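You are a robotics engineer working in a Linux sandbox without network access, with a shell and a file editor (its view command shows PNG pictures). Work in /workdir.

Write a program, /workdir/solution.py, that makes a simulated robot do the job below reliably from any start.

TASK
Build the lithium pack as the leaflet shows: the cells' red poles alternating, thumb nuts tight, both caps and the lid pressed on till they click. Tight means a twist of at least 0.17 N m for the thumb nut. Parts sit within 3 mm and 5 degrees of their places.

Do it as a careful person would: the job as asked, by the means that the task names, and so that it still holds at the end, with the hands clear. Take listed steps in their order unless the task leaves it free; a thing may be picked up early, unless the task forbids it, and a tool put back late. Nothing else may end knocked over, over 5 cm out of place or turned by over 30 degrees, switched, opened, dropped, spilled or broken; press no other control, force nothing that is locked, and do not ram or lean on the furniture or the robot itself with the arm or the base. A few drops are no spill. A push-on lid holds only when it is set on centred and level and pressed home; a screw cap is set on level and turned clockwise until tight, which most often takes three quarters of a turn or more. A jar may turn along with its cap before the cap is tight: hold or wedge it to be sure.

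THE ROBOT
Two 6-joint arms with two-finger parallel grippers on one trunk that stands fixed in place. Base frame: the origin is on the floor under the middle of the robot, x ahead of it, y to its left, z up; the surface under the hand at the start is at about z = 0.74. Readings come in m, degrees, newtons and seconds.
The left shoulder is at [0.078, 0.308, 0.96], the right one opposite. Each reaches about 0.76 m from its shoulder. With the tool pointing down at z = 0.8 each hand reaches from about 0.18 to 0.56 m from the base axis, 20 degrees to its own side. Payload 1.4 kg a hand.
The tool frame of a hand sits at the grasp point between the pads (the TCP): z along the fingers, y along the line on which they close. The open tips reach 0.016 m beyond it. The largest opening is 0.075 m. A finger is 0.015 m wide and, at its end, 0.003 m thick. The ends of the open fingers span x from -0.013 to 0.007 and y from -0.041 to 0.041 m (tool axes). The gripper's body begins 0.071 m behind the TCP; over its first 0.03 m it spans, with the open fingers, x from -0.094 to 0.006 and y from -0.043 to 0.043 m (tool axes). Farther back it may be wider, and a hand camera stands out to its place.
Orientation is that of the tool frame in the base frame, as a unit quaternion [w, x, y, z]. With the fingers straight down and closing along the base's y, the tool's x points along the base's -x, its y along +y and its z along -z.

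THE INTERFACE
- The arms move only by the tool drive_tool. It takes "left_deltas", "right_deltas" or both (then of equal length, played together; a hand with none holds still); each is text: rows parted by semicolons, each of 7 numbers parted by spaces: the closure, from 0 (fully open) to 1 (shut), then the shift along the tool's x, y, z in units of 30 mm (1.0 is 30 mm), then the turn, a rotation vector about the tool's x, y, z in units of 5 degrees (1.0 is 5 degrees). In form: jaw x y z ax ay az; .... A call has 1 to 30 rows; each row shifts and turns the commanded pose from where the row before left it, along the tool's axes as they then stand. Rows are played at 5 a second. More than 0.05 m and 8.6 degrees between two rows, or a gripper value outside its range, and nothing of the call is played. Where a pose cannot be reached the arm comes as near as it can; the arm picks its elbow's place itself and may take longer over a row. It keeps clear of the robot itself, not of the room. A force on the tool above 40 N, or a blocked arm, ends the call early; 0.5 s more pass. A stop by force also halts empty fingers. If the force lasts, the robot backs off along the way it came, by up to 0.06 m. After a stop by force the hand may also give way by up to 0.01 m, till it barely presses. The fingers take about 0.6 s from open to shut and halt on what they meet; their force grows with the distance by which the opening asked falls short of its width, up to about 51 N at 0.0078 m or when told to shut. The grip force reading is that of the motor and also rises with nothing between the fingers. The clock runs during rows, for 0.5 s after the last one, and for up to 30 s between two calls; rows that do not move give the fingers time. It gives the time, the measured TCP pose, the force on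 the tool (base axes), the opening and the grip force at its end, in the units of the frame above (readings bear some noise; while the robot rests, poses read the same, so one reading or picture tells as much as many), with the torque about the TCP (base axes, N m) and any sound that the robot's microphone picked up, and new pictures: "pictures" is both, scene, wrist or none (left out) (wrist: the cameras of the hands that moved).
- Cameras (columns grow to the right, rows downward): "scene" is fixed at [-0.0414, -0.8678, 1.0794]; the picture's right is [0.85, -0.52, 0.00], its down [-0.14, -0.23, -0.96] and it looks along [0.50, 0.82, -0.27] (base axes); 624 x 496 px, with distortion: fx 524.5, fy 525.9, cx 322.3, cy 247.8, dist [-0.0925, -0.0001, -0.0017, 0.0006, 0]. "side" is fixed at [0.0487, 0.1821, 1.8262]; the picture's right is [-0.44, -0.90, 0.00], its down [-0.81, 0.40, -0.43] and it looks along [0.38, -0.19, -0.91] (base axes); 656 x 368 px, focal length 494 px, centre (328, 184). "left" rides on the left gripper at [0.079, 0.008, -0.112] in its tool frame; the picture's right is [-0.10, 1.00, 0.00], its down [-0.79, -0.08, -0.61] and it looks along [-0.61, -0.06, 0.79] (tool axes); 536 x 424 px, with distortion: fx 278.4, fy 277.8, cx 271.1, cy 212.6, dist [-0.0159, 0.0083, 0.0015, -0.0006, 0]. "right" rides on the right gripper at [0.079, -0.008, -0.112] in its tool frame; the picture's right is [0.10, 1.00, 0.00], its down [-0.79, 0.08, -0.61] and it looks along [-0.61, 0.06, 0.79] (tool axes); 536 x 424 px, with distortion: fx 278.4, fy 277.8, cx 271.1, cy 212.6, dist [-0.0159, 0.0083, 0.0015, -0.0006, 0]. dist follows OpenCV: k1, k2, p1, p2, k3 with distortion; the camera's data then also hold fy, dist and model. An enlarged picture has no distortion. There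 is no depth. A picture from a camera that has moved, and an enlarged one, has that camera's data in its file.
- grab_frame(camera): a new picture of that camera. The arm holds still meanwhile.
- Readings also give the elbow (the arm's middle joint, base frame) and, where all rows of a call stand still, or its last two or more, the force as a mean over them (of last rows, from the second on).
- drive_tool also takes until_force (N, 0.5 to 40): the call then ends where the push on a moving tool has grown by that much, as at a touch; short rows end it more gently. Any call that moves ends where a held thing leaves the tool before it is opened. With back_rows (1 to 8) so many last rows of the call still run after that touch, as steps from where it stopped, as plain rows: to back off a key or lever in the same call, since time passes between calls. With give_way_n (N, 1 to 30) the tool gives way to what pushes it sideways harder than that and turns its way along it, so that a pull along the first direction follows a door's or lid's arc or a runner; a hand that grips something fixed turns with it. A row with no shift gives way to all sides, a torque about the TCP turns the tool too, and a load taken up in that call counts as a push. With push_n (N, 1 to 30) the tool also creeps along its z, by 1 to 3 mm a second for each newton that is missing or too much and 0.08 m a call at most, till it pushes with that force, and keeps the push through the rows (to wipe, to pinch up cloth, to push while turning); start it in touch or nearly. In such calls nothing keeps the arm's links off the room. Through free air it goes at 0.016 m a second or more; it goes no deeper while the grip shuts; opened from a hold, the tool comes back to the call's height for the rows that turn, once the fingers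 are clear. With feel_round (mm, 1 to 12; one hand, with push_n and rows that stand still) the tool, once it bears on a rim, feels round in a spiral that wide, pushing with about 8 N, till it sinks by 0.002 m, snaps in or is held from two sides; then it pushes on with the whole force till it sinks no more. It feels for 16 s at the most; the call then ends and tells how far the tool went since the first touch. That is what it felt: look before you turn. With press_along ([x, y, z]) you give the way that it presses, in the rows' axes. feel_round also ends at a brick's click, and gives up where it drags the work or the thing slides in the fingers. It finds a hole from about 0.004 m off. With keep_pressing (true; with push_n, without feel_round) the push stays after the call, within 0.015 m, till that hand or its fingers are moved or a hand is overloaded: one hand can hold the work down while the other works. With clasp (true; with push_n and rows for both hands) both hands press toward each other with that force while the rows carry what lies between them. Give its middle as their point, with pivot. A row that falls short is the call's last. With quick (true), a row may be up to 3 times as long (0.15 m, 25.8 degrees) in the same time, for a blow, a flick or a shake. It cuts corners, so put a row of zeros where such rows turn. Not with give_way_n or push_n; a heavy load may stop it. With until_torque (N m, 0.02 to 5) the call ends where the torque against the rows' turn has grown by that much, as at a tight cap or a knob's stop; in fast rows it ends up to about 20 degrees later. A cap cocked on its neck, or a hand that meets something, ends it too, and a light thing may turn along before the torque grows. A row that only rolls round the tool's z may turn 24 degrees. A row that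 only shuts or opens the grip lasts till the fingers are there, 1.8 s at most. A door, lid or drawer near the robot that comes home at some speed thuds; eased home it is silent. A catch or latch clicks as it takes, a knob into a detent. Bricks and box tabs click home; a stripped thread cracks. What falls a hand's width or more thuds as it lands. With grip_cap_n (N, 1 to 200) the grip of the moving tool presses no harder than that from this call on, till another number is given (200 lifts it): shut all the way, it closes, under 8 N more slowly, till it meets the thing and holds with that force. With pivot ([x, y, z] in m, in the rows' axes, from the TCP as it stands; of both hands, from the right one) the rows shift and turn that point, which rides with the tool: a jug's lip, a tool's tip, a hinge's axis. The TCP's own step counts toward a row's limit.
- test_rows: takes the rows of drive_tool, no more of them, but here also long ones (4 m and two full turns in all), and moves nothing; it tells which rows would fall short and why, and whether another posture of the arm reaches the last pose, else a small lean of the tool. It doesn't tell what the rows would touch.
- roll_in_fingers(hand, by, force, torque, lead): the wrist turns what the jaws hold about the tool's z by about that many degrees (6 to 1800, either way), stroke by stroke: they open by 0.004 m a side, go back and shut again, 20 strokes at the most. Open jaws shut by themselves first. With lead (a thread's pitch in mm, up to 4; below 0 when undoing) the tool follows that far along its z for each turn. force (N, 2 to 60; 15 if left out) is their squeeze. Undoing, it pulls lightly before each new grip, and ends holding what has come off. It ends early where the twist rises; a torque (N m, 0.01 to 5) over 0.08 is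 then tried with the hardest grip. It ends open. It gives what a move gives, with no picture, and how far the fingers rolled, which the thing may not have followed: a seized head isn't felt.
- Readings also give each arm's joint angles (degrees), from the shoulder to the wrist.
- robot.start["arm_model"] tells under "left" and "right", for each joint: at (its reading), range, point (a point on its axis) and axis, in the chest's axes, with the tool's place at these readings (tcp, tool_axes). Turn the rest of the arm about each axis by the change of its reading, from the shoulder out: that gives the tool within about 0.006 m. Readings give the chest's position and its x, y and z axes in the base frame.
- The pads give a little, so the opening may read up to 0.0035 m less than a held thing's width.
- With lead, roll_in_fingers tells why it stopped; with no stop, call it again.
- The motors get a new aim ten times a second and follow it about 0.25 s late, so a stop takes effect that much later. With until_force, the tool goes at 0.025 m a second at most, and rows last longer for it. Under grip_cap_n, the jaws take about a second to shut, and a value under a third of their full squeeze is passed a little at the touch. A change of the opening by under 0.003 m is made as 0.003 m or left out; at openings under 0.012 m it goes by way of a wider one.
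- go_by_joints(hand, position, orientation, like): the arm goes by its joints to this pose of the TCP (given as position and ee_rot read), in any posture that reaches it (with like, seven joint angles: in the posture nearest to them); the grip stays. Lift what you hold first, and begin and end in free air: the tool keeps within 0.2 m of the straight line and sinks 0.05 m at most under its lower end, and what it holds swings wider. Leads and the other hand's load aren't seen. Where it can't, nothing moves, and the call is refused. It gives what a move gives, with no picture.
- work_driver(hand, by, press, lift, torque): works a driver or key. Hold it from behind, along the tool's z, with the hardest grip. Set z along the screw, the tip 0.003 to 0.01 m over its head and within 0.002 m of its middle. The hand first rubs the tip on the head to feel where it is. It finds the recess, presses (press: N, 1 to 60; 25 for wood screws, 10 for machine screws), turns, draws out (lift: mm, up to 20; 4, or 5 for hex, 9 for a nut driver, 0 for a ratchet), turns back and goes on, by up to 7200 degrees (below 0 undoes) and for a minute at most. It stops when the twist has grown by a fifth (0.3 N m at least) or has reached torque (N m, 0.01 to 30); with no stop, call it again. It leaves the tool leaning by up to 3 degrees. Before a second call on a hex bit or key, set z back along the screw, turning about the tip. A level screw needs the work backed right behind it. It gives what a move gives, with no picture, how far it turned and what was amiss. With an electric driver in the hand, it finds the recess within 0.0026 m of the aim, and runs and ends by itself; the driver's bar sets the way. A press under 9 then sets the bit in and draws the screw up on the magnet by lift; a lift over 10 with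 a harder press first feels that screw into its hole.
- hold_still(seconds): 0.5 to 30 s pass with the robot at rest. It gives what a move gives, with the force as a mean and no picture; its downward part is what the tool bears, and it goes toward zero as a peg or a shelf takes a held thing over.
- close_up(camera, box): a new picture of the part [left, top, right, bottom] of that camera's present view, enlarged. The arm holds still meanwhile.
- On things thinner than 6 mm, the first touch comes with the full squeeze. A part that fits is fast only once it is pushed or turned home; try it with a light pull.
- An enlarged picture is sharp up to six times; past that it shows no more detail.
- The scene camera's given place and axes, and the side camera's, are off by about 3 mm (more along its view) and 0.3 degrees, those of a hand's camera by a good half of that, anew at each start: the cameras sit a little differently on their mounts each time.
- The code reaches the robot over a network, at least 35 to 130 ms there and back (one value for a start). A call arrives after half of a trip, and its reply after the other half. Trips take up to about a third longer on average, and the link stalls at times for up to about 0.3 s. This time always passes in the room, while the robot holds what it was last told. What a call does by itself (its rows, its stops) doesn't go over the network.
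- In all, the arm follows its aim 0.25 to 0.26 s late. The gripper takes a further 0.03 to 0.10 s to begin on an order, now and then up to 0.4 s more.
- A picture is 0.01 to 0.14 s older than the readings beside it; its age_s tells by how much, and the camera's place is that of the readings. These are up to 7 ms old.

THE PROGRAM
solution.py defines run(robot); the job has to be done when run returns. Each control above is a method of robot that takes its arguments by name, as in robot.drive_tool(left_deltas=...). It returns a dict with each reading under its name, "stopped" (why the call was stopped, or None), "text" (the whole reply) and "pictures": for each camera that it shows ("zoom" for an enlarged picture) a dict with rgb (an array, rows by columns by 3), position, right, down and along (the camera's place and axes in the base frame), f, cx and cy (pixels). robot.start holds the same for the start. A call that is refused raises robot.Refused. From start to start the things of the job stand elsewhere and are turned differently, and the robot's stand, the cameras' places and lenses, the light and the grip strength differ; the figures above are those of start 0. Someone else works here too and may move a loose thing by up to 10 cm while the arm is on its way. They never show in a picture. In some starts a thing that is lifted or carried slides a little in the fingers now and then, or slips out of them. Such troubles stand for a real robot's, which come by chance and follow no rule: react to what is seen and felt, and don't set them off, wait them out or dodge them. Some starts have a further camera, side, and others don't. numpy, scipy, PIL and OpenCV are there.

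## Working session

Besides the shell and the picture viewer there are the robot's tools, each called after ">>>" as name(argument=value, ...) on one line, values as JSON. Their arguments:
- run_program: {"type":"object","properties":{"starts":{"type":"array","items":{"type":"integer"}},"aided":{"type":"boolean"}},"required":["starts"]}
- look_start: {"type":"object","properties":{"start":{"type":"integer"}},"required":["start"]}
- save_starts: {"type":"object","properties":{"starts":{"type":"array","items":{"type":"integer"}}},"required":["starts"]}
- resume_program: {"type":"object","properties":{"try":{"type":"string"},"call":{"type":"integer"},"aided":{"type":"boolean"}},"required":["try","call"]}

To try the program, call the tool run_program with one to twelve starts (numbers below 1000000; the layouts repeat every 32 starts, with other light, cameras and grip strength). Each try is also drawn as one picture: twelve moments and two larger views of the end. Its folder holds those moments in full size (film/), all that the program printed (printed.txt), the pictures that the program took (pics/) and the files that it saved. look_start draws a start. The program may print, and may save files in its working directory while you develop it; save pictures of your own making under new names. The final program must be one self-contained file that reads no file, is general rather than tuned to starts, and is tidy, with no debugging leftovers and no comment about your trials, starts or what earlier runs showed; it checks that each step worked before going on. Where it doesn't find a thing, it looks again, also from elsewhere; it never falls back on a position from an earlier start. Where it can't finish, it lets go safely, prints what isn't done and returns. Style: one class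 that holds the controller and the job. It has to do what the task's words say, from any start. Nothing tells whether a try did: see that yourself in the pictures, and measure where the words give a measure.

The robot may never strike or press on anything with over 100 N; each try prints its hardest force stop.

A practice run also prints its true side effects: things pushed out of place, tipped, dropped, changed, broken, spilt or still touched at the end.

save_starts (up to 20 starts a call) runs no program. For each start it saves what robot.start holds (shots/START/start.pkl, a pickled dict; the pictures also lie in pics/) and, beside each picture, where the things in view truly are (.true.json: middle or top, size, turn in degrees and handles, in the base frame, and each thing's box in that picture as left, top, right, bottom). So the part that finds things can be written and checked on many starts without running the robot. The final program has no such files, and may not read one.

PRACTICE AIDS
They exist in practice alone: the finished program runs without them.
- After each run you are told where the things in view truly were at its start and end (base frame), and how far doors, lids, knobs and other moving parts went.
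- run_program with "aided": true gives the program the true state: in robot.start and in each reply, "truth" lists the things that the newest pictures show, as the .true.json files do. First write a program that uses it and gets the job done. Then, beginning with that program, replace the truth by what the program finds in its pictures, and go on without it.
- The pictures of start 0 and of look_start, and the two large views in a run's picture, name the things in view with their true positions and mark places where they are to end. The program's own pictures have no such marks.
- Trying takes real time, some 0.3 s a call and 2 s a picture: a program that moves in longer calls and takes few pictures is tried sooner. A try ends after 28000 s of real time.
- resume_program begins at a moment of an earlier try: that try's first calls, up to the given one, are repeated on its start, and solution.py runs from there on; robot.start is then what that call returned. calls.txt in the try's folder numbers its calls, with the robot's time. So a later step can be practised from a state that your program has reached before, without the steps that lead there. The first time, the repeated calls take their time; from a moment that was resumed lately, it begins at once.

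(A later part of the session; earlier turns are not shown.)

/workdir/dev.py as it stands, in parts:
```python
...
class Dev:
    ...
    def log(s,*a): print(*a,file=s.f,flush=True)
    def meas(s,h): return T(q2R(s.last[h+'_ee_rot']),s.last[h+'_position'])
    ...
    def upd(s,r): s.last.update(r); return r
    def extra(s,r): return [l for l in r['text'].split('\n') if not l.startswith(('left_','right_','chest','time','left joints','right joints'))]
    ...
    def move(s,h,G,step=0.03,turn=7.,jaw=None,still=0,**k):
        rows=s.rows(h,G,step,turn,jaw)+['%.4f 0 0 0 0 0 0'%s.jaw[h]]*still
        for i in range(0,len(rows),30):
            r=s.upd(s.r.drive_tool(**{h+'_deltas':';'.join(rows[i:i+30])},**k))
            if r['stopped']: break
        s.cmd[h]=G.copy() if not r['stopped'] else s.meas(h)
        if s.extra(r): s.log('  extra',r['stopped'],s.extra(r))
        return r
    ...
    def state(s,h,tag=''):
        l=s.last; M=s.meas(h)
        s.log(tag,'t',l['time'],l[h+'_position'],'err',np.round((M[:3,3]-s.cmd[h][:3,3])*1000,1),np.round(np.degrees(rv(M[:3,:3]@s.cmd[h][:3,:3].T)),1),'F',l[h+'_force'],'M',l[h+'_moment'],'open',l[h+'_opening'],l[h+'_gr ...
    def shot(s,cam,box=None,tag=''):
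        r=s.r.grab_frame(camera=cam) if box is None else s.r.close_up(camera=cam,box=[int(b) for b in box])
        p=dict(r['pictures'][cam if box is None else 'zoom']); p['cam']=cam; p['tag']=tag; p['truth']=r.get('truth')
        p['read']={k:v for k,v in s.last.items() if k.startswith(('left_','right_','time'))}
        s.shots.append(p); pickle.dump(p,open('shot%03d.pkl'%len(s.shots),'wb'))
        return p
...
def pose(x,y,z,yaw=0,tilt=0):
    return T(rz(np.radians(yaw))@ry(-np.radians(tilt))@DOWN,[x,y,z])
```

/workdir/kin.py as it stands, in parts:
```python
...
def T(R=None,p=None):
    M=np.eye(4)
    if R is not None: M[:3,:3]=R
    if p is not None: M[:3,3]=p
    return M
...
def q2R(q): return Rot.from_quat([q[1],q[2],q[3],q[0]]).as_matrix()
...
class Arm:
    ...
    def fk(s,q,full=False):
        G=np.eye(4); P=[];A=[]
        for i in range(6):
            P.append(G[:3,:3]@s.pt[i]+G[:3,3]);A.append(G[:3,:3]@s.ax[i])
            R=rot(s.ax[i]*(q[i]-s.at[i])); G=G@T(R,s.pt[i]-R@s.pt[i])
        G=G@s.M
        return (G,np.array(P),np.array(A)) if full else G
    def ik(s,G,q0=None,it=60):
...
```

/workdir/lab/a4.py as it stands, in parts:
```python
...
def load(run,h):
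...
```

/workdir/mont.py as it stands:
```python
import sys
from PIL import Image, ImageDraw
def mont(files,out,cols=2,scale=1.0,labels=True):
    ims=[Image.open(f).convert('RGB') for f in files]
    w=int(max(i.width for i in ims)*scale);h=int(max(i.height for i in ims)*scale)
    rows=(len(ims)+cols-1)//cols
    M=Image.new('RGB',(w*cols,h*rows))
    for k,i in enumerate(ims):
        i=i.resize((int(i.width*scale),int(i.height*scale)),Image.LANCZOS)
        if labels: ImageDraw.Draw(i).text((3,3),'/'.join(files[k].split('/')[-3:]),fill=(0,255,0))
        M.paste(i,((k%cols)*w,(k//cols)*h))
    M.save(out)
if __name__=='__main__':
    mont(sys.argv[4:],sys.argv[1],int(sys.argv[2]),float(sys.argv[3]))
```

View /workdir/tmp/m.png

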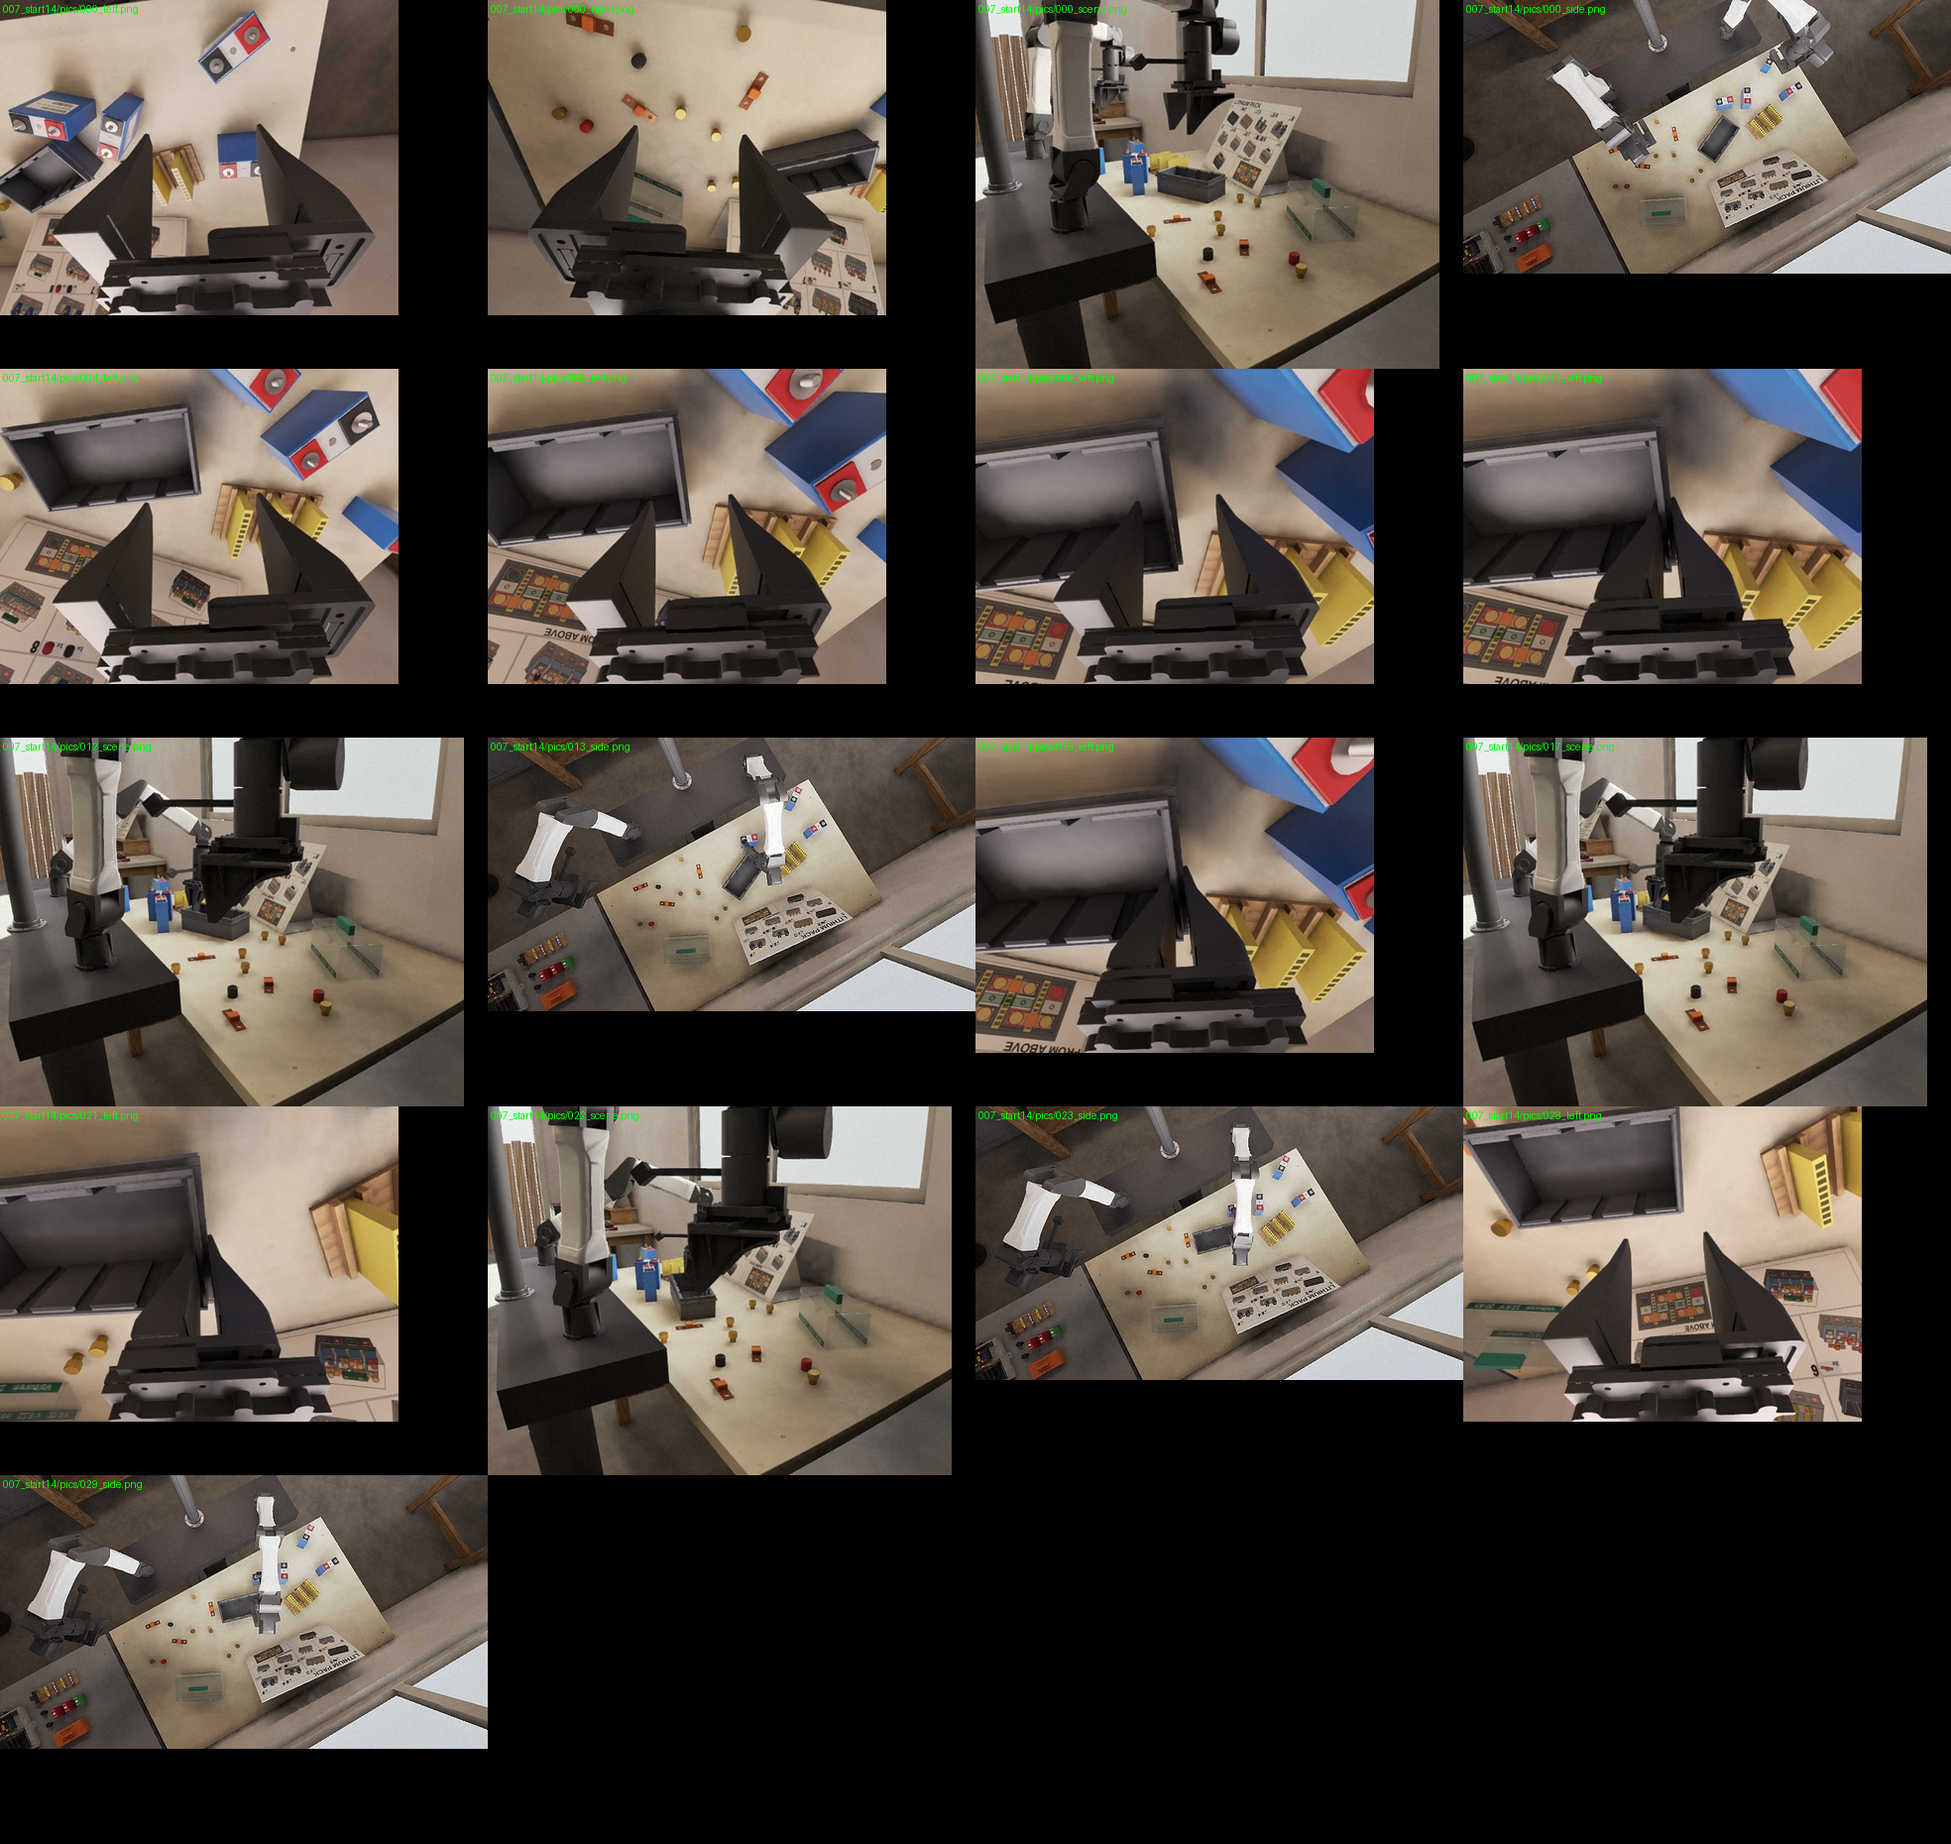

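```bash
cd /workdir
python3 - <<'E'
import pickle,numpy as np
np.set_printoptions(precision=5,suppress=True,linewidth=160)
from kin import *
for k in (0,5):
    st=pickle.load(open(f'shots/{k}/start.pkl','rb'))
    for h in('left','right'):
        m=st['arm_model'][h]
        if k==0 and h=='left': print(m); print({a:b for a,b in st['pictures'][h].items() if a!='rgb'}); print(st.keys())
        A=Arm(st,h); F,P,ax=A.fk(np.radians([0,0,90,90,90,0]),True)
        print(k,h); print(np.c_[P,ax]); print(F[:3])
        F=A.fk(A.at); print('err',F[:3,3]-st[h+'_position'])
E
```

```text
{'at': [-23.59, 5.53, 0.0, 99.3, 74.81, 90.6, -23.43], 'range': [[-148.0, 173.0], [-88.0, 118.0], [0.0, 0.0], [2.0, 175.0], [-88.0, 88.0], [2.0, 178.0], [-118.0, 118.0]], 'point': [[0.06, 0.3, -0.0409], [0.0783, 0.308, 0.0], [0.0783, 0.308, 0.0], [0.1016, 0.3182, 0.2628], [0.3328, 0.4191, 0.2581], [0.3694, 0.4351, 0.1843], [0.3332, 0.4197, 0.1488]], 'axis': [[0.0, 0.0, -1.0], [-0.4002, 0.9164, 0.0], [0.0, 0.0, 0.0], [-0.4002, 0.9164, 0.0], [-0.4002, 0.9164, 0.0], [0.9164, 0.4002, 0.0063], [-0.0016, -0.0121, 0.9999]], 'slides': [False, False, False, False, False, False, False], 'tcp': [0.2894, 0.4212, 0.0177], 'tool_axes': [[-1.0, -0.0028, -0.0017], [-0.0029, 0.9999, 0.0121], [0.0016, 0.0121, -0.9999]]}
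{'position': array([0.2108, 0.4273, 1.0904]), 'right': array([0.0947, 0.9954, 0.011 ]), 'down': array([ 0.7859, -0.0816,  0.6129]), 'along': array([ 0.611 , -0.0494, -0.7901]), 'f': 278.4, 'cx': 271.1, 'cy': 212.6, 'fy': 277.8, 'dist': array([-0.0159,  0.0083,  0.0015, -0.0006,  0.    ]), 'model': 'radial', 'age_s': 0.028}
dict_keys(['stopped', 'text', 'time', 'left_position', 'left_ee_rot', 'left_force', 'left_moment', 'left_opening', 'left_gripper_force', 'left_joint angles', 'left_elbow', 'right_position', 'right_ee_rot', 'right_force', 'right_moment', 'right_opening', 'right_gripper_force', 'right_joint angles', 'right_elbow', 'chest position', 'chest axes', 'pictures', 'arm_model'])
0 left
[[ 0.06     0.2999   0.9191   0.       0.      -1.     ]
 [ 0.07997  0.29991  0.96    -0.00002  1.       0.     ]
 [ 0.07996  0.29993  1.22403 -0.00002  1.      -0.     ]
 [ 0.32502  0.29987  1.28405 -0.00002  1.      -0.     ]
 [ 0.3645   0.29989  1.21     1.       0.00002  0.00002]
 [ 0.32494  0.2999   1.17475 -0.00003  0.00002  1.     ]]
[[-1.      -0.00003  0.00006  0.28094]
 [-0.00003  1.      -0.00002  0.29993]
 [-0.00006 -0.00002 -1.       1.04371]]
err [ 0.     -0.0001  0.0001]
0 right
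[[ 0.06    -0.3001   0.9191   0.       0.       1.     ]
 [ 0.07996 -0.30006  0.96    -0.00005  1.       0.     ]
 [ 0.07993 -0.3001   1.22402 -0.00005  1.       0.     ]
 [ 0.32497 -0.30009  1.284   -0.00005  1.       0.     ]
 [ 0.36447 -0.30009  1.21006 -1.      -0.00005 -0.00017]
 [ 0.32499 -0.30006  1.1747   0.00011 -0.00003 -1.     ]]
[[-1.      -0.       0.00011  0.28107]
 [-0.       1.      -0.00003 -0.30007]
 [-0.00011 -0.00003 -1.       1.04367]]
err [-0.0001 -0.0001  0.    ]
5 left
[[ 0.0598   0.3001   0.919    0.       0.      -1.     ]
 [ 0.07983  0.30008  0.9599   0.00008  1.       0.     ]
 [ 0.07982  0.30003  1.22389  0.00008  1.       0.     ]
 [ 0.32482  0.30006  1.28382  0.00008  1.       0.     ]
 [ 0.36433  0.30005  1.20989  1.      -0.00008 -0.0001 ]
 [ 0.3248   0.30012  1.17452  0.00017 -0.00007  1.     ]]
[[-1.       0.00005 -0.00017  0.2808 ]
 [ 0.00005  1.       0.00002  0.30012]
 [ 0.00017  0.00002 -1.       1.04355]]
err [-0.0001  0.0001 -0.0002]
5 right
[[ 0.0598  -0.2999   0.919    0.       0.       1.     ]
 [ 0.07981 -0.29989  0.9599   0.00002  1.       0.     ]
 [ 0.07978 -0.29986  1.22391  0.00002  1.       0.     ]
 [ 0.32482 -0.29989  1.28387  0.00002  1.      -0.     ]
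 [ 0.36429 -0.29994  1.20991 -1.       0.00002 -0.00005]
 [ 0.32476 -0.29991  1.17457 -0.00003 -0.00005 -1.     ]]
[[-1.       0.00005 -0.00003  0.28083]
 [ 0.00005  1.      -0.00005 -0.29993]
 [ 0.00003 -0.00005 -1.       1.04358]]
err [-0.0002 -0.     -0.0001]
```

```bash
cd /workdir; cat > solution.py <<'E'
import sys; sys.path.insert(0,'/workdir')
from dev import *
def run(robot):
    d=Dev(robot); h='left'; A=d.arm[h]; rec=[]
    def st(tag):
        r=d.upd(robot.hold_still(seconds=0.6)); d.state(h,tag)
        rec.append((tag,d.cmd[h].copy(),{k:v for k,v in r.items() if k.startswith('left')})); pickle.dump(rec,open('rec.pkl','wb'))
    d.move('right',pose(0.2,-0.52,1.0,-50),step=0.045,turn=8)
    x,y=0.36,0.345
    d.move(h,pose(x,y,0.93,0),jaw=1.); st('free')
    for z in (0.80,0.77,0.76,0.75,0.74,0.73,0.71,0.69,0.67,0.72,0.77):
        d.move(h,pose(x,y,z,0),step=0.015); st('z%.3f'%z)
    r=d.move(h,pose(x,y,0.70,0),step=0.01,until_force=6); d.log(r['stopped']); st('uf')
    d.move(h,d.cmd[h]@T(None,[0,0,-0.03])); st('after uf up30')
    d.move(h,pose(x,y,0.76,0)); st('z.76')
    r=d.upd(robot.drive_tool(left_deltas=';'.join(['1 0 0 0 0 0 0']*15),push_n=20)); d.log(r['stopped'],d.extra(r)); d.state(h,'push end'); d.cmd[h]=d.meas(h); st('push')
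    d.move(h,d.cmd[h]@T(None,[0,0,-0.05])); st('after push up50')
    d.cmd[h]=d.meas(h)
    d.move(h,pose(x,y,0.93,0),jaw=0.); st('free')
    for k in range(8):
        d.move(h,T(None,[0.0005*(1 if k<5 else -1),0.0005*(1 if k<5 else -1),0])@d.cmd[h]); d.state(h,'creep')
    d.move(h,pose(0.441,0.443,0.90,90)); st('above')
    d.move(h,pose(0.441,0.443,0.828,90),step=0.01); st('at'); d.shot(h)
    d.move(h,d.cmd[h],jaw=1.,still=2); st('grip'); d.shot(h)
    for z in (0.835,0.845,0.86,0.90): d.move(h,pose(0.441,0.443,z,90),step=0.01); st('lift')
    d.shot(h)
    for P in [(0.4,0.42,0.97,90,10),(0.3,0.3,1.0,0,0),(0.25,0.3,1.0,-60,0),(0.4,0.1,0.99,-40,20),(0.4,0.0,0.99,-40,25),(0.3,0.0,0.98,40,10),(0.3,0.2,1.0,60,0),(0.4,0.42,0.97,90,10),(0.441,0.443,0.90,90)]:
        d.move(h,pose(*P)); st('carry'); d.shot(h)
    d.move(h,pose(0.441,0.443,0.828,90),step=0.01); st('down')
    d.move(h,d.cmd[h],jaw=0.,still=2); st('open')
    d.move(h,pose(0.441,0.443,0.90,90)); st('above')
E
```

```text
(no output)
```

>>> run_program(starts=[14,46])

```text
start 14: the program ran to its end; ended at 110 s after 95 calls; force stops 2, the hardest at 48 N; side effects: none; picture: runs/008_start14/film.png
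truly, at the start (base frame, m): cell case middle [0.472, 0.033, 0.774], turned 115.0 degrees; lithium cell middle [0.441, 0.443, 0.798], turned 0.0 degrees; lithium cell middle [0.262, 0.43, 0.798], turned -146.0 degrees; lithium cell middle [0.365, 0.24, 0.798], turned 62.0 degrees; lithium cell middle [0.335, 0.138, 0.798], turned 162.0 degrees; air spacer middle [0.495, 0.328, 0.779], turned -79.0 degrees; air spacer middle [0.505, 0.274, 0.779], turned -79.0 degrees; air spacer middle [0.516, 0.22, 0.779], turned -79.0 degrees; bus bar middle [0.403, -0.347, 0.747], turned -125.0 degrees; bus bar middle [0.341, -0.137, 0.747], turned -16.0 degrees; bus bar middle [0.268, -0.422, 0.747], turned 83.0 degrees; thumb nut middle [0.25, -0.184, 0.752], turned 144.0 degrees; thumb nut middle [0.559, -0.113, 0.752], turned 85.0 degrees; thumb nut middle [0.579, -0.17, 0.752], turned -9.0 degrees; thumb nut middle [0.393, -0.266, 0.752], turned 20.0 degrees; thumb nut middle [0.434, -0.189, 0.752], turned -32.0 degrees
truly, at the end (base frame, m): cell case middle [0.472, 0.033, 0.774], turned 115.0 degrees; lithium cell middle [0.435, 0.446, 0.798], turned 0.0 degrees; lithium cell middle [0.262, 0.43, 0.798], turned -146.0 degrees; lithium cell middle [0.365, 0.24, 0.798], turned 62.0 degrees; lithium cell middle [0.335, 0.138, 0.798], turned 162.0 degrees; air spacer middle [0.523, 0.332, 0.779], turned -79.0 degrees; air spacer middle [0.506, 0.274, 0.779], turned -79.0 degrees; air spacer middle [0.517, 0.22, 0.779], turned -79.0 degrees; bus bar middle [0.403, -0.347, 0.747], turned -125.0 degrees; bus bar middle [0.341, -0.137, 0.747], turned -16.0 degrees; bus bar middle [0.268, -0.422, 0.747], turned 83.0 degrees; thumb nut middle [0.25, -0.184, 0.752], turned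 144.0 degrees; thumb nut middle [0.559, -0.113, 0.752], turned 85.0 degrees; thumb nut middle [0.579, -0.17, 0.752], turned -9.0 degrees; thumb nut middle [0.393, -0.266, 0.752], turned 20.0 degrees; thumb nut middle [0.434, -0.189, 0.752], turned -32.0 degrees

start 46: the program ran to its end; ended at 109 s after 95 calls; force stops 2, the hardest at 44 N; side effects: none; picture: runs/008_start46/film.png
truly, at the start (base frame, m): cell case middle [0.472, 0.033, 0.774], turned 115.0 degrees; lithium cell middle [0.44, 0.443, 0.798], turned 0.0 degrees; lithium cell middle [0.262, 0.43, 0.798], turned -146.0 degrees; lithium cell middle [0.365, 0.24, 0.798], turned 62.0 degrees; lithium cell middle [0.335, 0.138, 0.798], turned 163.0 degrees; air spacer middle [0.495, 0.328, 0.779], turned -79.0 degrees; air spacer middle [0.505, 0.274, 0.779], turned -79.0 degrees; air spacer middle [0.516, 0.22, 0.779], turned -79.0 degrees; bus bar middle [0.403, -0.347, 0.747], turned -125.0 degrees; bus bar middle [0.341, -0.137, 0.747], turned -16.0 degrees; bus bar middle [0.268, -0.422, 0.747], turned 83.0 degrees; thumb nut middle [0.25, -0.184, 0.752], turned 144.0 degrees; thumb nut middle [0.559, -0.113, 0.752], turned 85.0 degrees; thumb nut middle [0.579, -0.17, 0.752], turned -9.0 degrees; thumb nut middle [0.394, -0.265, 0.752], turned 20.0 degrees; thumb nut middle [0.434, -0.189, 0.752], turned -32.0 degrees
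truly, at the end (base frame, m): cell case middle [0.472, 0.033, 0.774], turned 115.0 degrees; lithium cell middle [0.436, 0.445, 0.798], turned 0.0 degrees; lithium cell middle [0.262, 0.43, 0.798], turned -146.0 degrees; lithium cell middle [0.365, 0.24, 0.798], turned 62.0 degrees; lithium cell middle [0.335, 0.138, 0.798], turned 163.0 degrees; air spacer middle [0.521, 0.331, 0.779], turned -79.0 degrees; air spacer middle [0.506, 0.274, 0.779], turned -79.0 degrees; air spacer middle [0.517, 0.22, 0.779], turned -79.0 degrees; bus bar middle [0.403, -0.347, 0.747], turned -125.0 degrees; bus bar middle [0.341, -0.137, 0.747], turned -16.0 degrees; bus bar middle [0.268, -0.422, 0.747], turned 83.0 degrees; thumb nut middle [0.25, -0.184, 0.752], turned 144.0 degrees; thumb nut middle [0.559, -0.113, 0.752], turned 85.0 degrees; thumb nut middle [0.579, -0.17, 0.752], turned -9.0 degrees; thumb nut middle [0.394, -0.265, 0.752], turned 20.0 degrees; thumb nut middle [0.434, -0.189, 0.752], turned -32.0 degrees
```

```bash
cd /workdir; cut -c1-330 runs/008_start14/log.txt; echo; grep -E "lift|carry|creep" runs/008_start46/log.txt | cut -c1-200
```

```text
free t 4.5 [0.3592, 0.3461, 0.9305] err [-0.8  1.1  0.5] [-0.1  0.1  0. ] F [-1.5, -0.6, -0.7] M [-0.03, 0.03, -0.03] open 0.0 37.0
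z0.800 t 8.0 [0.3617, 0.3466, 0.8018] err [1.7 1.6 1.8] [-0.1 -0.1  0. ] F [1.0, -0.3, 0.1] M [0.01, -0.02, 0.03] open 0.0 37.1
z0.770 t 10.2 [0.3604, 0.3461, 0.7721] err [0.4 1.1 2.1] [-0.1 -0.2  0. ] F [-0.9, -0.9, -0.2] M [-0.03, 0.02, -0.01] open 0.0 37.6
z0.760 t 12.1 [0.3606, 0.346, 0.7628] err [0.6 1.  2.8] [-0.1 -0.2  0. ] F [-1.4, 0.8, 2.3] M [-0.08, -0.18, 0.02] open 0.0 36.7
z0.750 t 14.0 [0.3667, 0.3461, 0.7602] err [ 6.7  1.1 10.2] [-0.1 -1.5  0. ] F [-2.4, 0.0, 6.0] M [-0.06, -0.4, 0.02] open 0.0 37.0
z0.740 t 16.0 [0.369, 0.3458, 0.7582] err [ 9.   0.8 18.2] [-0.3 -2.1 -0.1] F [-4.9, -0.9, 11.6] M [-0.22, -0.85, 0.05] open 0.0 37.4
z0.730 t 17.9 [0.3772, 0.3459, 0.755] err [17.2  0.9 25. ] [-0.5 -3.7 -0.1] F [-6.3, 0.4, 16.6] M [-0.34, -1.42, 0.03] open 0.0 36.8
z0.710 t 20.0 [0.3823, 0.3463, 0.7515] err [22.3  1.3 41.5] [-1.3 -4.5  0. ] F [-8.7, 0.6, 28.5] M [-0.47, -1.79, 0.03] open 0.0 37.4
  extra stopped in row 2 (left hand): the force on the tool passed its limit at 41 N (the readings are from after the stop); the commanded pose is now the measured one ['stops so far: 1, the hardest at 41 N', 'stopped in row 2 (left hand): the force on the tool passed its limit at 41 N (the readings are from after the stop); the
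z0.690 t 22.3 [0.3852, 0.3458, 0.7554] err [ 5.1  1.2 -1.3] [ 0.3 -1.   0. ] F [-1.6, 0.0, 4.9] M [-0.12, 0.03, -0.05] open 0.0 0.2
  extra stopped in row 6 (left hand): the force on the tool passed its limit at 48 N (the readings are from after the stop); the commanded pose is now the measured one ['stops so far: 2, the hardest at 48 N', 'stopped in row 6 (left hand): the force on the tool passed its limit at 48 N (the readings are from after the stop); the
z0.670 t 25.0 [0.3803, 0.345, 0.755] err [ 0.8  0.  -0.4] [ 0.1 -0.1  0. ] F [-2.2, -0.1, 6.0] M [-0.09, 0.03, -0.05] open 0.0 0.0
  extra None ['stops so far: 2, the hardest at 48 N']
z0.720 t 27.3 [0.3797, 0.346, 0.7514] err [19.7  1.  31.4] [ 0.2 -2.4  0.3] F [0.4, -0.5, 26.7] M [-0.1, 0.03, 0.02] open 0.0 0.1
  extra None ['stops so far: 2, the hardest at 48 N']
z0.770 t 29.9 [0.3635, 0.344, 0.7576] err [  3.5  -1.  -12.4] [ 0.5 -0.3  0.3] F [2.4, 1.2, -1.8] M [-0.06, 0.0, -0.01] open 0.0 0.0
  extra stopped in row 2 (left hand): the force on the tool changed by as much as was asked; the commanded pose now lies on the row's line, as far along as the tool got ['stops so far: 2, the hardest at 48 N', "stopped in row 2 (left hand): the force on the tool changed by as much as was asked; the commanded pose now lies on the
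stopped in row 2 (left hand): the force on the tool changed by as much as was asked; the commanded pose now lies on the row's line, as far along as the tool got
uf t 32.3 [0.3646, 0.3456, 0.7565] err [-0.4  1.1  0.2] [ 0.5  0.1 -0.5] F [0.2, -0.1, 0.7] M [0.0, 0.02, 0.01] open 0.0 0.0
  extra None ['stops so far: 2, the hardest at 48 N']
after uf up30 t 34.2 [0.3618, 0.3451, 0.7829] err [-2.7  0.8 -3.4] [ 0.5  0.5 -0.5] F [0.3, 0.4, -2.0] M [0.02, 0.0, -0.01] open 0.0 0.1
  extra None ['stops so far: 2, the hardest at 48 N']
z.76 t 36.2 [0.3596, 0.3463, 0.7607] err [-0.4  1.3  0.7] [ 0.7 -0.1 -0.5] F [0.1, -0.1, 0.3] M [0.04, 0.0, 0.03] open 0.0 0.0
None ['stops so far: 2, the hardest at 48 N']
push end t 39.7 [0.3607, 0.3468, 0.7521] err [ 0.7  1.8 -7.9] [ 0.6  0.7 -0.5] F [-1.5, -1.5, 20.1] M [-0.05, -0.02, 0.04] open 0.0 0.1
push t 40.9 [0.3606, 0.3468, 0.7521] err [-0.1  0.   0. ] [0. 0. 0.] F [-2.4, -1.2, 20.8] M [-0.03, 0.0, 0.02] open 0.0 0.1
  extra None ['stops so far: 2, the hardest at 48 N']
after push up50 t 43.0 [0.3602, 0.3463, 0.772] err [ -1.1   0.  -30.1] [ 0.1 -0.3 -0. ] F [2.3, -0.1, -0.6] M [-0.03, 0.01, -0.02] open 0.0 0.1
  extra None ['stops so far: 2, the hardest at 48 N']
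free t 45.9 [0.3574, 0.3449, 0.9281] err [-2.6 -0.1 -1.9] [-0.1  0.2 -0.1] F [0.0, 0.0, -0.6] M [0.04, -0.01, -0.01] open 0.0749 0.1
  extra None ['stops so far: 2, the hardest at 48 N']
creep t 46.7 [0.3583, 0.3455, 0.9289] err [-2.2  0.  -1.1] [0. 0. 0.] F [-0.9, -0.6, -1.7] M [0.0, 0.01, -0.02] open 0.0749 0.0
  extra None ['stops so far: 2, the hardest at 48 N']
creep t 47.5 [0.3581, 0.3462, 0.9286] err [-2.9  0.2 -1.4] [0. 0. 0.] F [-0.9, -1.3, -0.8] M [0.04, -0.01, 0.03] open 0.0749 0.1
  extra None ['stops so far: 2, the hardest at 48 N']
creep t 48.2 [0.3595, 0.3462, 0.9296] err [-2.  -0.3 -0.4] [ 0.  -0.3  0. ] F [-0.7, -0.8, 0.0] M [0.02, 0.02, -0.01] open 0.0749 0.1
  extra None ['stops so far: 2, the hardest at 48 N']
creep t 49.0 [0.36, 0.3467, 0.9298] err [-2.  -0.3 -0.2] [ 0.  -0.3  0.1] F [-1.9, 0.1, -0.2] M [0.01, -0.04, 0.0] open 0.0749 0.0
  extra None ['stops so far: 2, the hardest at 48 N']
creep t 49.8 [0.3605, 0.3474, 0.9299] err [-2.  -0.1 -0.1] [ 0.  -0.3  0.1] F [-2.3, -0.9, 0.4] M [0.0, -0.03, 0.06] open 0.0749 0.1
  extra None ['stops so far: 2, the hardest at 48 N']
creep t 50.5 [0.3604, 0.3476, 0.93] err [-1.6  0.6  0. ] [ 0.  -0.3  0.1] F [0.5, -1.4, -0.6] M [0.03, -0.04, -0.01] open 0.0749 0.0
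  extra None ['stops so far: 2, the hardest at 48 N']
creep t 51.3 [0.3605, 0.3474, 0.93] err [-1.   0.9  0. ] [ 0.  -0.3  0.1] F [0.4, 0.9, 0.2] M [0.01, 0.04, 0.02] open 0.0749 0.0
  extra None ['stops so far: 2, the hardest at 48 N']
creep t 52.1 [0.36, 0.3469, 0.9297] err [-1.   0.9 -0.3] [ 0.  -0.3  0.1] F [1.1, 0.7, -0.3] M [0.03, -0.01, -0.01] open 0.0749 0.0
  extra None ['stops so far: 2, the hardest at 48 N']
above t 56.6 [0.4394, 0.4433, 0.9012] err [-1.6  0.3  1.2] [-0.  -0.3 -0.1] F [0.0, 0.1, 0.5] M [0.02, -0.01, -0.04] open 0.0749 0.1
  extra None ['stops so far: 2, the hardest at 48 N']
at t 60.0 [0.4398, 0.4437, 0.8304] err [-1.2  0.7  2.4] [-0.  -0.3 -0.2] F [0.0, -0.7, 0.7] M [0.02, -0.02, 0.01] open 0.0749 0.1
  extra None ['stops so far: 2, the hardest at 48 N']
grip t 62.7 [0.4404, 0.4438, 0.829] err [-0.6  0.8  1. ] [-0.1 -0.4 -0.1] F [0.5, 0.9, 0.7] M [-0.03, 0.0, 0.01] open 0.036 54.8
  extra None ['stops so far: 2, the hardest at 48 N']
lift t 64.7 [0.4397, 0.4434, 0.8296] err [-1.3  0.4 -5.4] [-0.1 -0.2 -0.1] F [-0.5, -1.0, -1.8] M [-0.03, -0.08, -0.01] open 0.036 53.9
  extra None ['stops so far: 2, the hardest at 48 N']
lift t 66.7 [0.4344, 0.4427, 0.8317] err [ -6.6  -0.3 -13.3] [-0.2  1.1 -0.2] F [-1.4, -0.4, -5.2] M [-0.09, -0.11, -0.03] open 0.036 53.3
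  extra None ['stops so far: 2, the hardest at 48 N']
lift t 68.8 [0.4346, 0.4426, 0.8418] err [ -6.4  -0.4 -18.2] [-0.4  1.5 -0.2] F [1.4, 0.1, -6.4] M [-0.09, -0.11, 0.01] open 0.036 53.8
  extra None ['stops so far: 2, the hardest at 48 N']
lift t 71.3 [0.437, 0.4437, 0.8823] err [ -4.    0.7 -17.7] [-0.3  1.5 -0.2] F [0.9, -0.5, -6.5] M [-0.07, -0.11, 0.0] open 0.036 53.5
  extra None ['stops so far: 2, the hardest at 48 N']
carry t 73.7 [0.3966, 0.4214, 0.9572] err [ -3.4   1.4 -12.8] [-0.7  1.8  0.2] F [3.2, 1.6, -5.6] M [-0.02, -0.06, -0.02] open 0.036 53.1
  extra None ['stops so far: 2, the hardest at 48 N']
carry t 78.1 [0.3035, 0.3009, 0.9921] err [ 3.5  0.9 -7.9] [0.2 0.2 0.3] F [2.7, -0.4, -4.9] M [0.02, 0.0, 0.01] open 0.036 52.7
  extra None ['stops so far: 2, the hardest at 48 N']
carry t 81.7 [0.2503, 0.2985, 0.9935] err [ 0.3 -1.5 -6.5] [-0.9  0.4  0.2] F [1.4, -0.5, -4.6] M [0.04, -0.03, -0.02] open 0.036 52.8
  extra None ['stops so far: 2, the hardest at 48 N']
carry t 85.3 [0.3923, 0.1052, 0.9751] err [ -7.7   5.2 -14.9] [ 1.5  2.4 -0.2] F [-1.0, 1.7, -6.0] M [0.0, -0.04, -0.03] open 0.036 52.4
  extra None ['stops so far: 2, the hardest at 48 N']
carry t 87.9 [0.3913, 0.006, 0.9727] err [ -8.7   6.  -17.3] [ 2.5  3.  -0.1] F [-1.2, 1.2, -6.2] M [0.0, 0.02, -0.02] open 0.036 53.0
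  extra None ['stops so far: 2, the hardest at 48 N']
carry t 92.2 [0.2988, 0.0002, 0.9662] err [ -1.2   0.2 -13.8] [ 1.2  1.1 -0.1] F [2.0, -1.9, -5.7] M [-0.09, -0.01, -0.04] open 0.036 52.7
  extra None ['stops so far: 2, the hardest at 48 N']
carry t 95.4 [0.3007, 0.2032, 0.9911] err [ 0.7  3.2 -8.9] [1.7 0.6 0.3] F [1.3, -0.5, -5.4] M [-0.04, -0.04, -0.01] open 0.036 52.7
  extra None ['stops so far: 2, the hardest at 48 N']
carry t 99.0 [0.3974, 0.4202, 0.9594] err [ -2.6   0.2 -10.6] [-0.   1.1 -0.2] F [-1.8, -1.5, -5.4] M [-0.03, -0.09, -0.01] open 0.036 53.3
  extra None ['stops so far: 2, the hardest at 48 N']
carry t 101.4 [0.4376, 0.4451, 0.8861] err [ -3.4   2.1 -13.9] [0.6 1.2 0.2] F [-2.3, -1.3, -5.8] M [0.04, -0.05, 0.01] open 0.036 53.3
  extra None ['stops so far: 2, the hardest at 48 N']
down t 104.8 [0.4379, 0.4449, 0.8299] err [-3.1  1.9  1.9] [0.5 0.6 0. ] F [1.3, 0.8, 1.5] M [-0.1, 0.08, 0.01] open 0.036 53.1
  extra None ['stops so far: 2, the hardest at 48 N']
open t 107.3 [0.4388, 0.4444, 0.8285] err [-2.2  1.4  0.5] [0.2 0.2 0. ] F [0.7, 0.2, 1.1] M [0.03, 0.02, -0.01] open 0.0749 0.0
  extra None ['stops so far: 2, the hardest at 48 N']
above t 109.6 [0.4381, 0.4441, 0.8972] err [-2.9  1.1 -2.8] [0.1 0.2 0.1] F [-0.4, -0.6, -0.1] M [0.05, 0.02, 0.0] open 0.0749 0.0

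creep t 46.5 [0.3584, 0.3458, 0.9278] err [-2.1  0.3 -2.2] [-0.2  0.3  0.1] F [-2.0, -0.5, -1.1] M [0.0, 0.0, -0.05] open 0.0746 0.0
creep t 47.3 [0.3608, 0.3464, 0.9301] err [-0.2  0.4  0.1] [ 0.  -0.2  0.1] F [2.8, 0.1, 0.2] M [-0.03, 0.02, 0.05] open 0.0746 0.1
creep t 48.1 [0.3606, 0.3463, 0.93] err [-0.9 -0.2  0. ] [-0.1 -0.1  0.1] F [0.7, -0.6, 0.3] M [-0.01, -0.01, 0.0] open 0.0746 0.1
creep t 48.8 [0.3613, 0.3468, 0.93] err [-0.7 -0.2  0. ] [-0.1 -0.1  0.2] F [-3.0, -1.1, -1.5] M [-0.01, -0.05, 0.02] open 0.0746 0.1
creep t 49.6 [0.3617, 0.3474, 0.9309] err [-0.8 -0.1  0.9] [-0.1 -0.2  0.2] F [-1.9, 0.6, -0.6] M [0.0, 0.0, 0.05] open 0.0746 0.2
creep t 50.3 [0.3617, 0.3476, 0.931] err [-0.3  0.6  1. ] [-0.1 -0.2  0.2] F [-0.2, -1.4, -0.1] M [-0.03, -0.03, 0.01] open 0.0746 0.1
creep t 51.1 [0.3616, 0.3471, 0.9309] err [0.1 0.6 0.9] [-0.1 -0.2  0.2] F [0.2, 0.9, 0.0] M [0.04, -0.04, 0.02] open 0.0746 0.0
creep t 51.9 [0.3613, 0.347, 0.9306] err [0.3 1.  0.6] [-0.1 -0.1  0.1] F [1.2, 0.1, 1.3] M [-0.01, 0.0, 0.02] open 0.0746 0.1
lift t 64.2 [0.4393, 0.4428, 0.8285] err [-1.7 -0.2 -6.5] [-0.1  0.2  0. ] F [-0.5, -0.7, -2.4] M [-0.02, -0.1, 0.03] open 0.0364 54.9
lift t 66.1 [0.4345, 0.4417, 0.8305] err [ -6.5  -1.3 -14.5] [-0.2  1.3  0. ] F [-1.3, -0.9, -4.9] M [-0.04, -0.08, 0.0] open 0.0361 54.6
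lift t 68.2 [0.4355, 0.4426, 0.8415] err [ -5.5  -0.4 -18.5] [-0.4  1.7  0. ] F [0.8, 0.0, -6.7] M [-0.06, -0.07, 0.01] open 0.0361 54.0
lift t 70.8 [0.4381, 0.4434, 0.882] err [ -2.9   0.4 -18. ] [-0.3  1.6  0. ] F [0.8, 0.3, -5.7] M [-0.06, -0.1, 0.05] open 0.0361 54.1
carry t 73.1 [0.3976, 0.4223, 0.9574] err [ -2.4   2.3 -12.6] [-0.9  1.9  0.3] F [1.6, 1.4, -3.6] M [-0.03, -0.04, -0.05] open 0.0361 54.5
carry t 77.5 [0.304, 0.3011, 0.9911] err [ 4.   1.1 -8.9] [-0.1  0.3  0.6] F [1.2, -0.7, -5.2] M [0.01, 0.01, 0.02] open 0.0361 54.1
carry t 81.0 [0.2522, 0.2992, 0.9947] err [ 2.2 -0.8 -5.3] [-0.8  0.5  0.5] F [1.8, 0.2, -3.9] M [0.06, -0.06, 0.01] open 0.0361 53.8
carry t 84.6 [0.395, 0.1053, 0.9766] err [ -5.    5.3 -13.4] [1.2 2.2 0.3] F [-1.0, 0.9, -6.4] M [-0.01, -0.04, -0.04] open 0.0361 53.5
carry t 87.2 [0.3934, 0.0072, 0.9723] err [ -6.6   7.2 -17.7] [ 2.4  2.9 -0.2] F [-0.3, 1.6, -6.7] M [-0.02, -0.03, -0.04] open 0.0361 53.4
carry t 91.4 [0.3013, 0.0004, 0.9667] err [  1.3   0.4 -13.3] [1.2 1.  0.1] F [1.2, -1.7, -4.6] M [-0.08, 0.03, -0.05] open 0.0361 53.9
carry t 94.5 [0.3034, 0.2034, 0.9907] err [ 3.4  3.4 -9.3] [1.4 0.7 0.2] F [1.1, 0.1, -4.5] M [-0.01, -0.08, 0.01] open 0.0361 53.7
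carry t 98.3 [0.3991, 0.4202, 0.9571] err [ -0.9   0.2 -12.9] [-0.4  1.3 -0.1] F [0.4, 0.0, -6.2] M [-0.07, -0.04, 0.0] open 0.0361 53.1
carry t 100.7 [0.4382, 0.4434, 0.8857] err [ -2.8   0.4 -14.3] [0.6 1.2 0.1] F [-2.2, -1.0, -5.3] M [-0.02, -0.05, 0.03] open 0.0361 53.6
```

```bash
cd /workdir; cat > lab/a5.py <<'E'
import sys; sys.path.insert(0,'/workdir')
from kin import *; import pickle
np.set_printoptions(precision=3,suppress=True,linewidth=160)
st=pickle.load(open('/workdir/shots/14/start.pkl','rb')); A=Arm(st,'left')
for run in('008_start14','008_start46'):
    rec=pickle.load(open(f'/workdir/runs/{run}/rec.pkl','rb')); D=[];Tq=[];tags=[]
    for i,(tag,cmd,r) in enumerate(rec):
        q0=np.radians(np.array(r['left_joint angles'])[J]); q,_=A.ik(T(q2R(r['left_ee_rot']),r['left_position']),q0); qc,e=A.ik(cmd,q)
        F,P,ax=A.fk(q,True); Jm=np.vstack([np.cross(ax,F[:3,3]-P).T,ax.T])
        W=np.r_[r['left_mean force'],r['left_moment']]
        if tag in('z0.750','z0.740','z0.730','z0.710','lift','carry','free','above','at'):
            D.append(q-qc); Tq.append(Jm.T@W); tags.append(tag)
            if run=='008_start14': print('%7s'%tag,np.degrees(q-qc),Jm.T@W,np.array(r['left_mean force']))
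    D=np.array(D);Tq=np.array(Tq); print('K',(Tq*Tq).sum(0)/(D*Tq).sum(0),(Tq*D).sum(0)/(D*D).sum(0))
E
python3 lab/a5.py; python3 mont.py tmp/m.png 4 0.75 $(ls runs/008_start14/pics/*left.png | sed -n '3,10p')
```

```text
   free [-0.245 -0.038 -0.045  0.212 -0.098 -0.245] [-0.056  0.251  0.69   0.468  0.012 -0.03 ] [-1.93 -0.01 -0.57]
 z0.750 [-0.183 -1.683 -0.537  0.759 -0.311 -0.179] [-0.068 -1.661 -0.159  0.486 -0.063  0.032] [-2.65 -0.24  6.22]
 z0.740 [-0.216 -3.073 -0.69   1.765 -0.617 -0.32 ] [-0.294 -3.404 -0.577  0.748 -0.16   0.052] [-4.75  0.09 12.11]
 z0.730 [-0.212 -4.169 -1.169  1.764 -0.945 -0.297] [-0.327 -5.114 -1.19   0.664 -0.326  0.046] [-6.43  0.01 16.84]
 z0.710 [-0.604 -6.835 -1.713  4.296 -1.872 -0.534] [-0.668 -8.456 -2.044  1.308 -0.372  0.028] [-9.58  0.61 28.51]
   free [-0.065 -0.264  0.825 -0.319 -0.083 -0.18 ] [ 0.017  0.145  0.15   0.005  0.031 -0.008] [-0.18 -0.05 -0.55]
  above [-0.185 -0.638  0.754 -0.406 -0.144 -0.265] [ 0.046  0.032  0.139  0.108  0.021 -0.062] [-0.49 -0.2  -0.05]
     at [-0.206 -0.6    0.447 -0.137 -0.144 -0.367] [ 0.001 -0.193  0.008  0.102 -0.012 -0.01 ] [-0.45 -0.2   0.6 ]
   lift [-0.193  0.09   1.177 -1.448 -0.181 -0.274] [ 0.134  0.821  0.52  -0.021 -0.021 -0.018] [-0.17 -0.39 -2.18]
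   lift [-0.211  0.763  1.957 -1.632  0.359 -0.369] [ 0.109  2.343  1.871  0.353  0.09  -0.117] [-2.05 -0.99 -5.57]
   lift [-0.201  1.463  1.969 -1.873  0.322 -0.359] [ 0.055  2.267  1.044 -0.411  0.076  0.05 ] [ 0.8   0.13 -6.38]
   lift [-0.177  1.419  1.838 -1.805  0.358 -0.334] [ 0.063  2.211  1.109 -0.372  0.086  0.033] [ 0.65  0.08 -6.1 ]
  carry [-0.423  1.26   1.229 -0.598 -0.048 -0.187] [-0.201  1.537  0.433 -0.745  0.112  0.097] [ 2.29  1.48 -4.72]
  carry [-0.1    0.885  0.901 -1.557  0.229  0.244] [-0.065  1.118  0.499 -0.706  0.056  0.001] [ 2.06  0.23 -4.71]
  carry [-0.336  0.229  1.21  -1.232 -0.9   -0.183] [ 0.042  0.789  0.693 -0.479 -0.08  -0.071] [ 1.34 -0.13 -4.57]
  carry [-0.084  0.481  2.359  0.026 -0.041 -0.259] [-0.083  2.334  2.415  0.772  0.077 -0.033] [-2.06  1.55 -6.59]
  carry [ 0.117  1.094  1.487  1.297 -0.117  0.046] [-0.036  2.543  2.273  0.798 -0.001 -0.022] [-1.5   1.5  -6.04]
  carry [ 0.12   1.231  1.369 -0.968  0.008  0.042] [-0.109  1.589  0.317 -0.872  0.061  0.115] [ 2.24 -2.19 -4.53]
  carry [ 0.208  0.714  1.129 -0.905  1.48   0.477] [-0.088  1.079  0.705 -0.462  0.173  0.053] [ 1.41 -0.16 -4.58]
  carry [-0.001  0.437  1.807 -1.269  0.364 -0.175] [ 0.017  2.027  1.926  0.352  0.022 -0.066] [-1.74 -0.64 -6.21]
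  carry [-0.055  0.832  1.756 -1.745  1.044  0.115] [ 0.236  2.26   1.765  0.264  0.15  -0.05 ] [-1.51 -1.23 -5.7 ]
  above [-0.24  -0.245  1.025 -0.597  0.18  -0.159] [ 0.152  0.315  0.194 -0.014  0.024  0.006] [ 0.14 -0.35 -0.83]
K [100.159  79.729  55.7    32.274  12.82  112.886] [22.48  73.036 45.797 14.897 10.15   1.127]
K [  95.681   74.928   64.237   35.261   16.326 -157.82 ] [20.785 71.33  58.985 13.055 10.603 -1.617]
```

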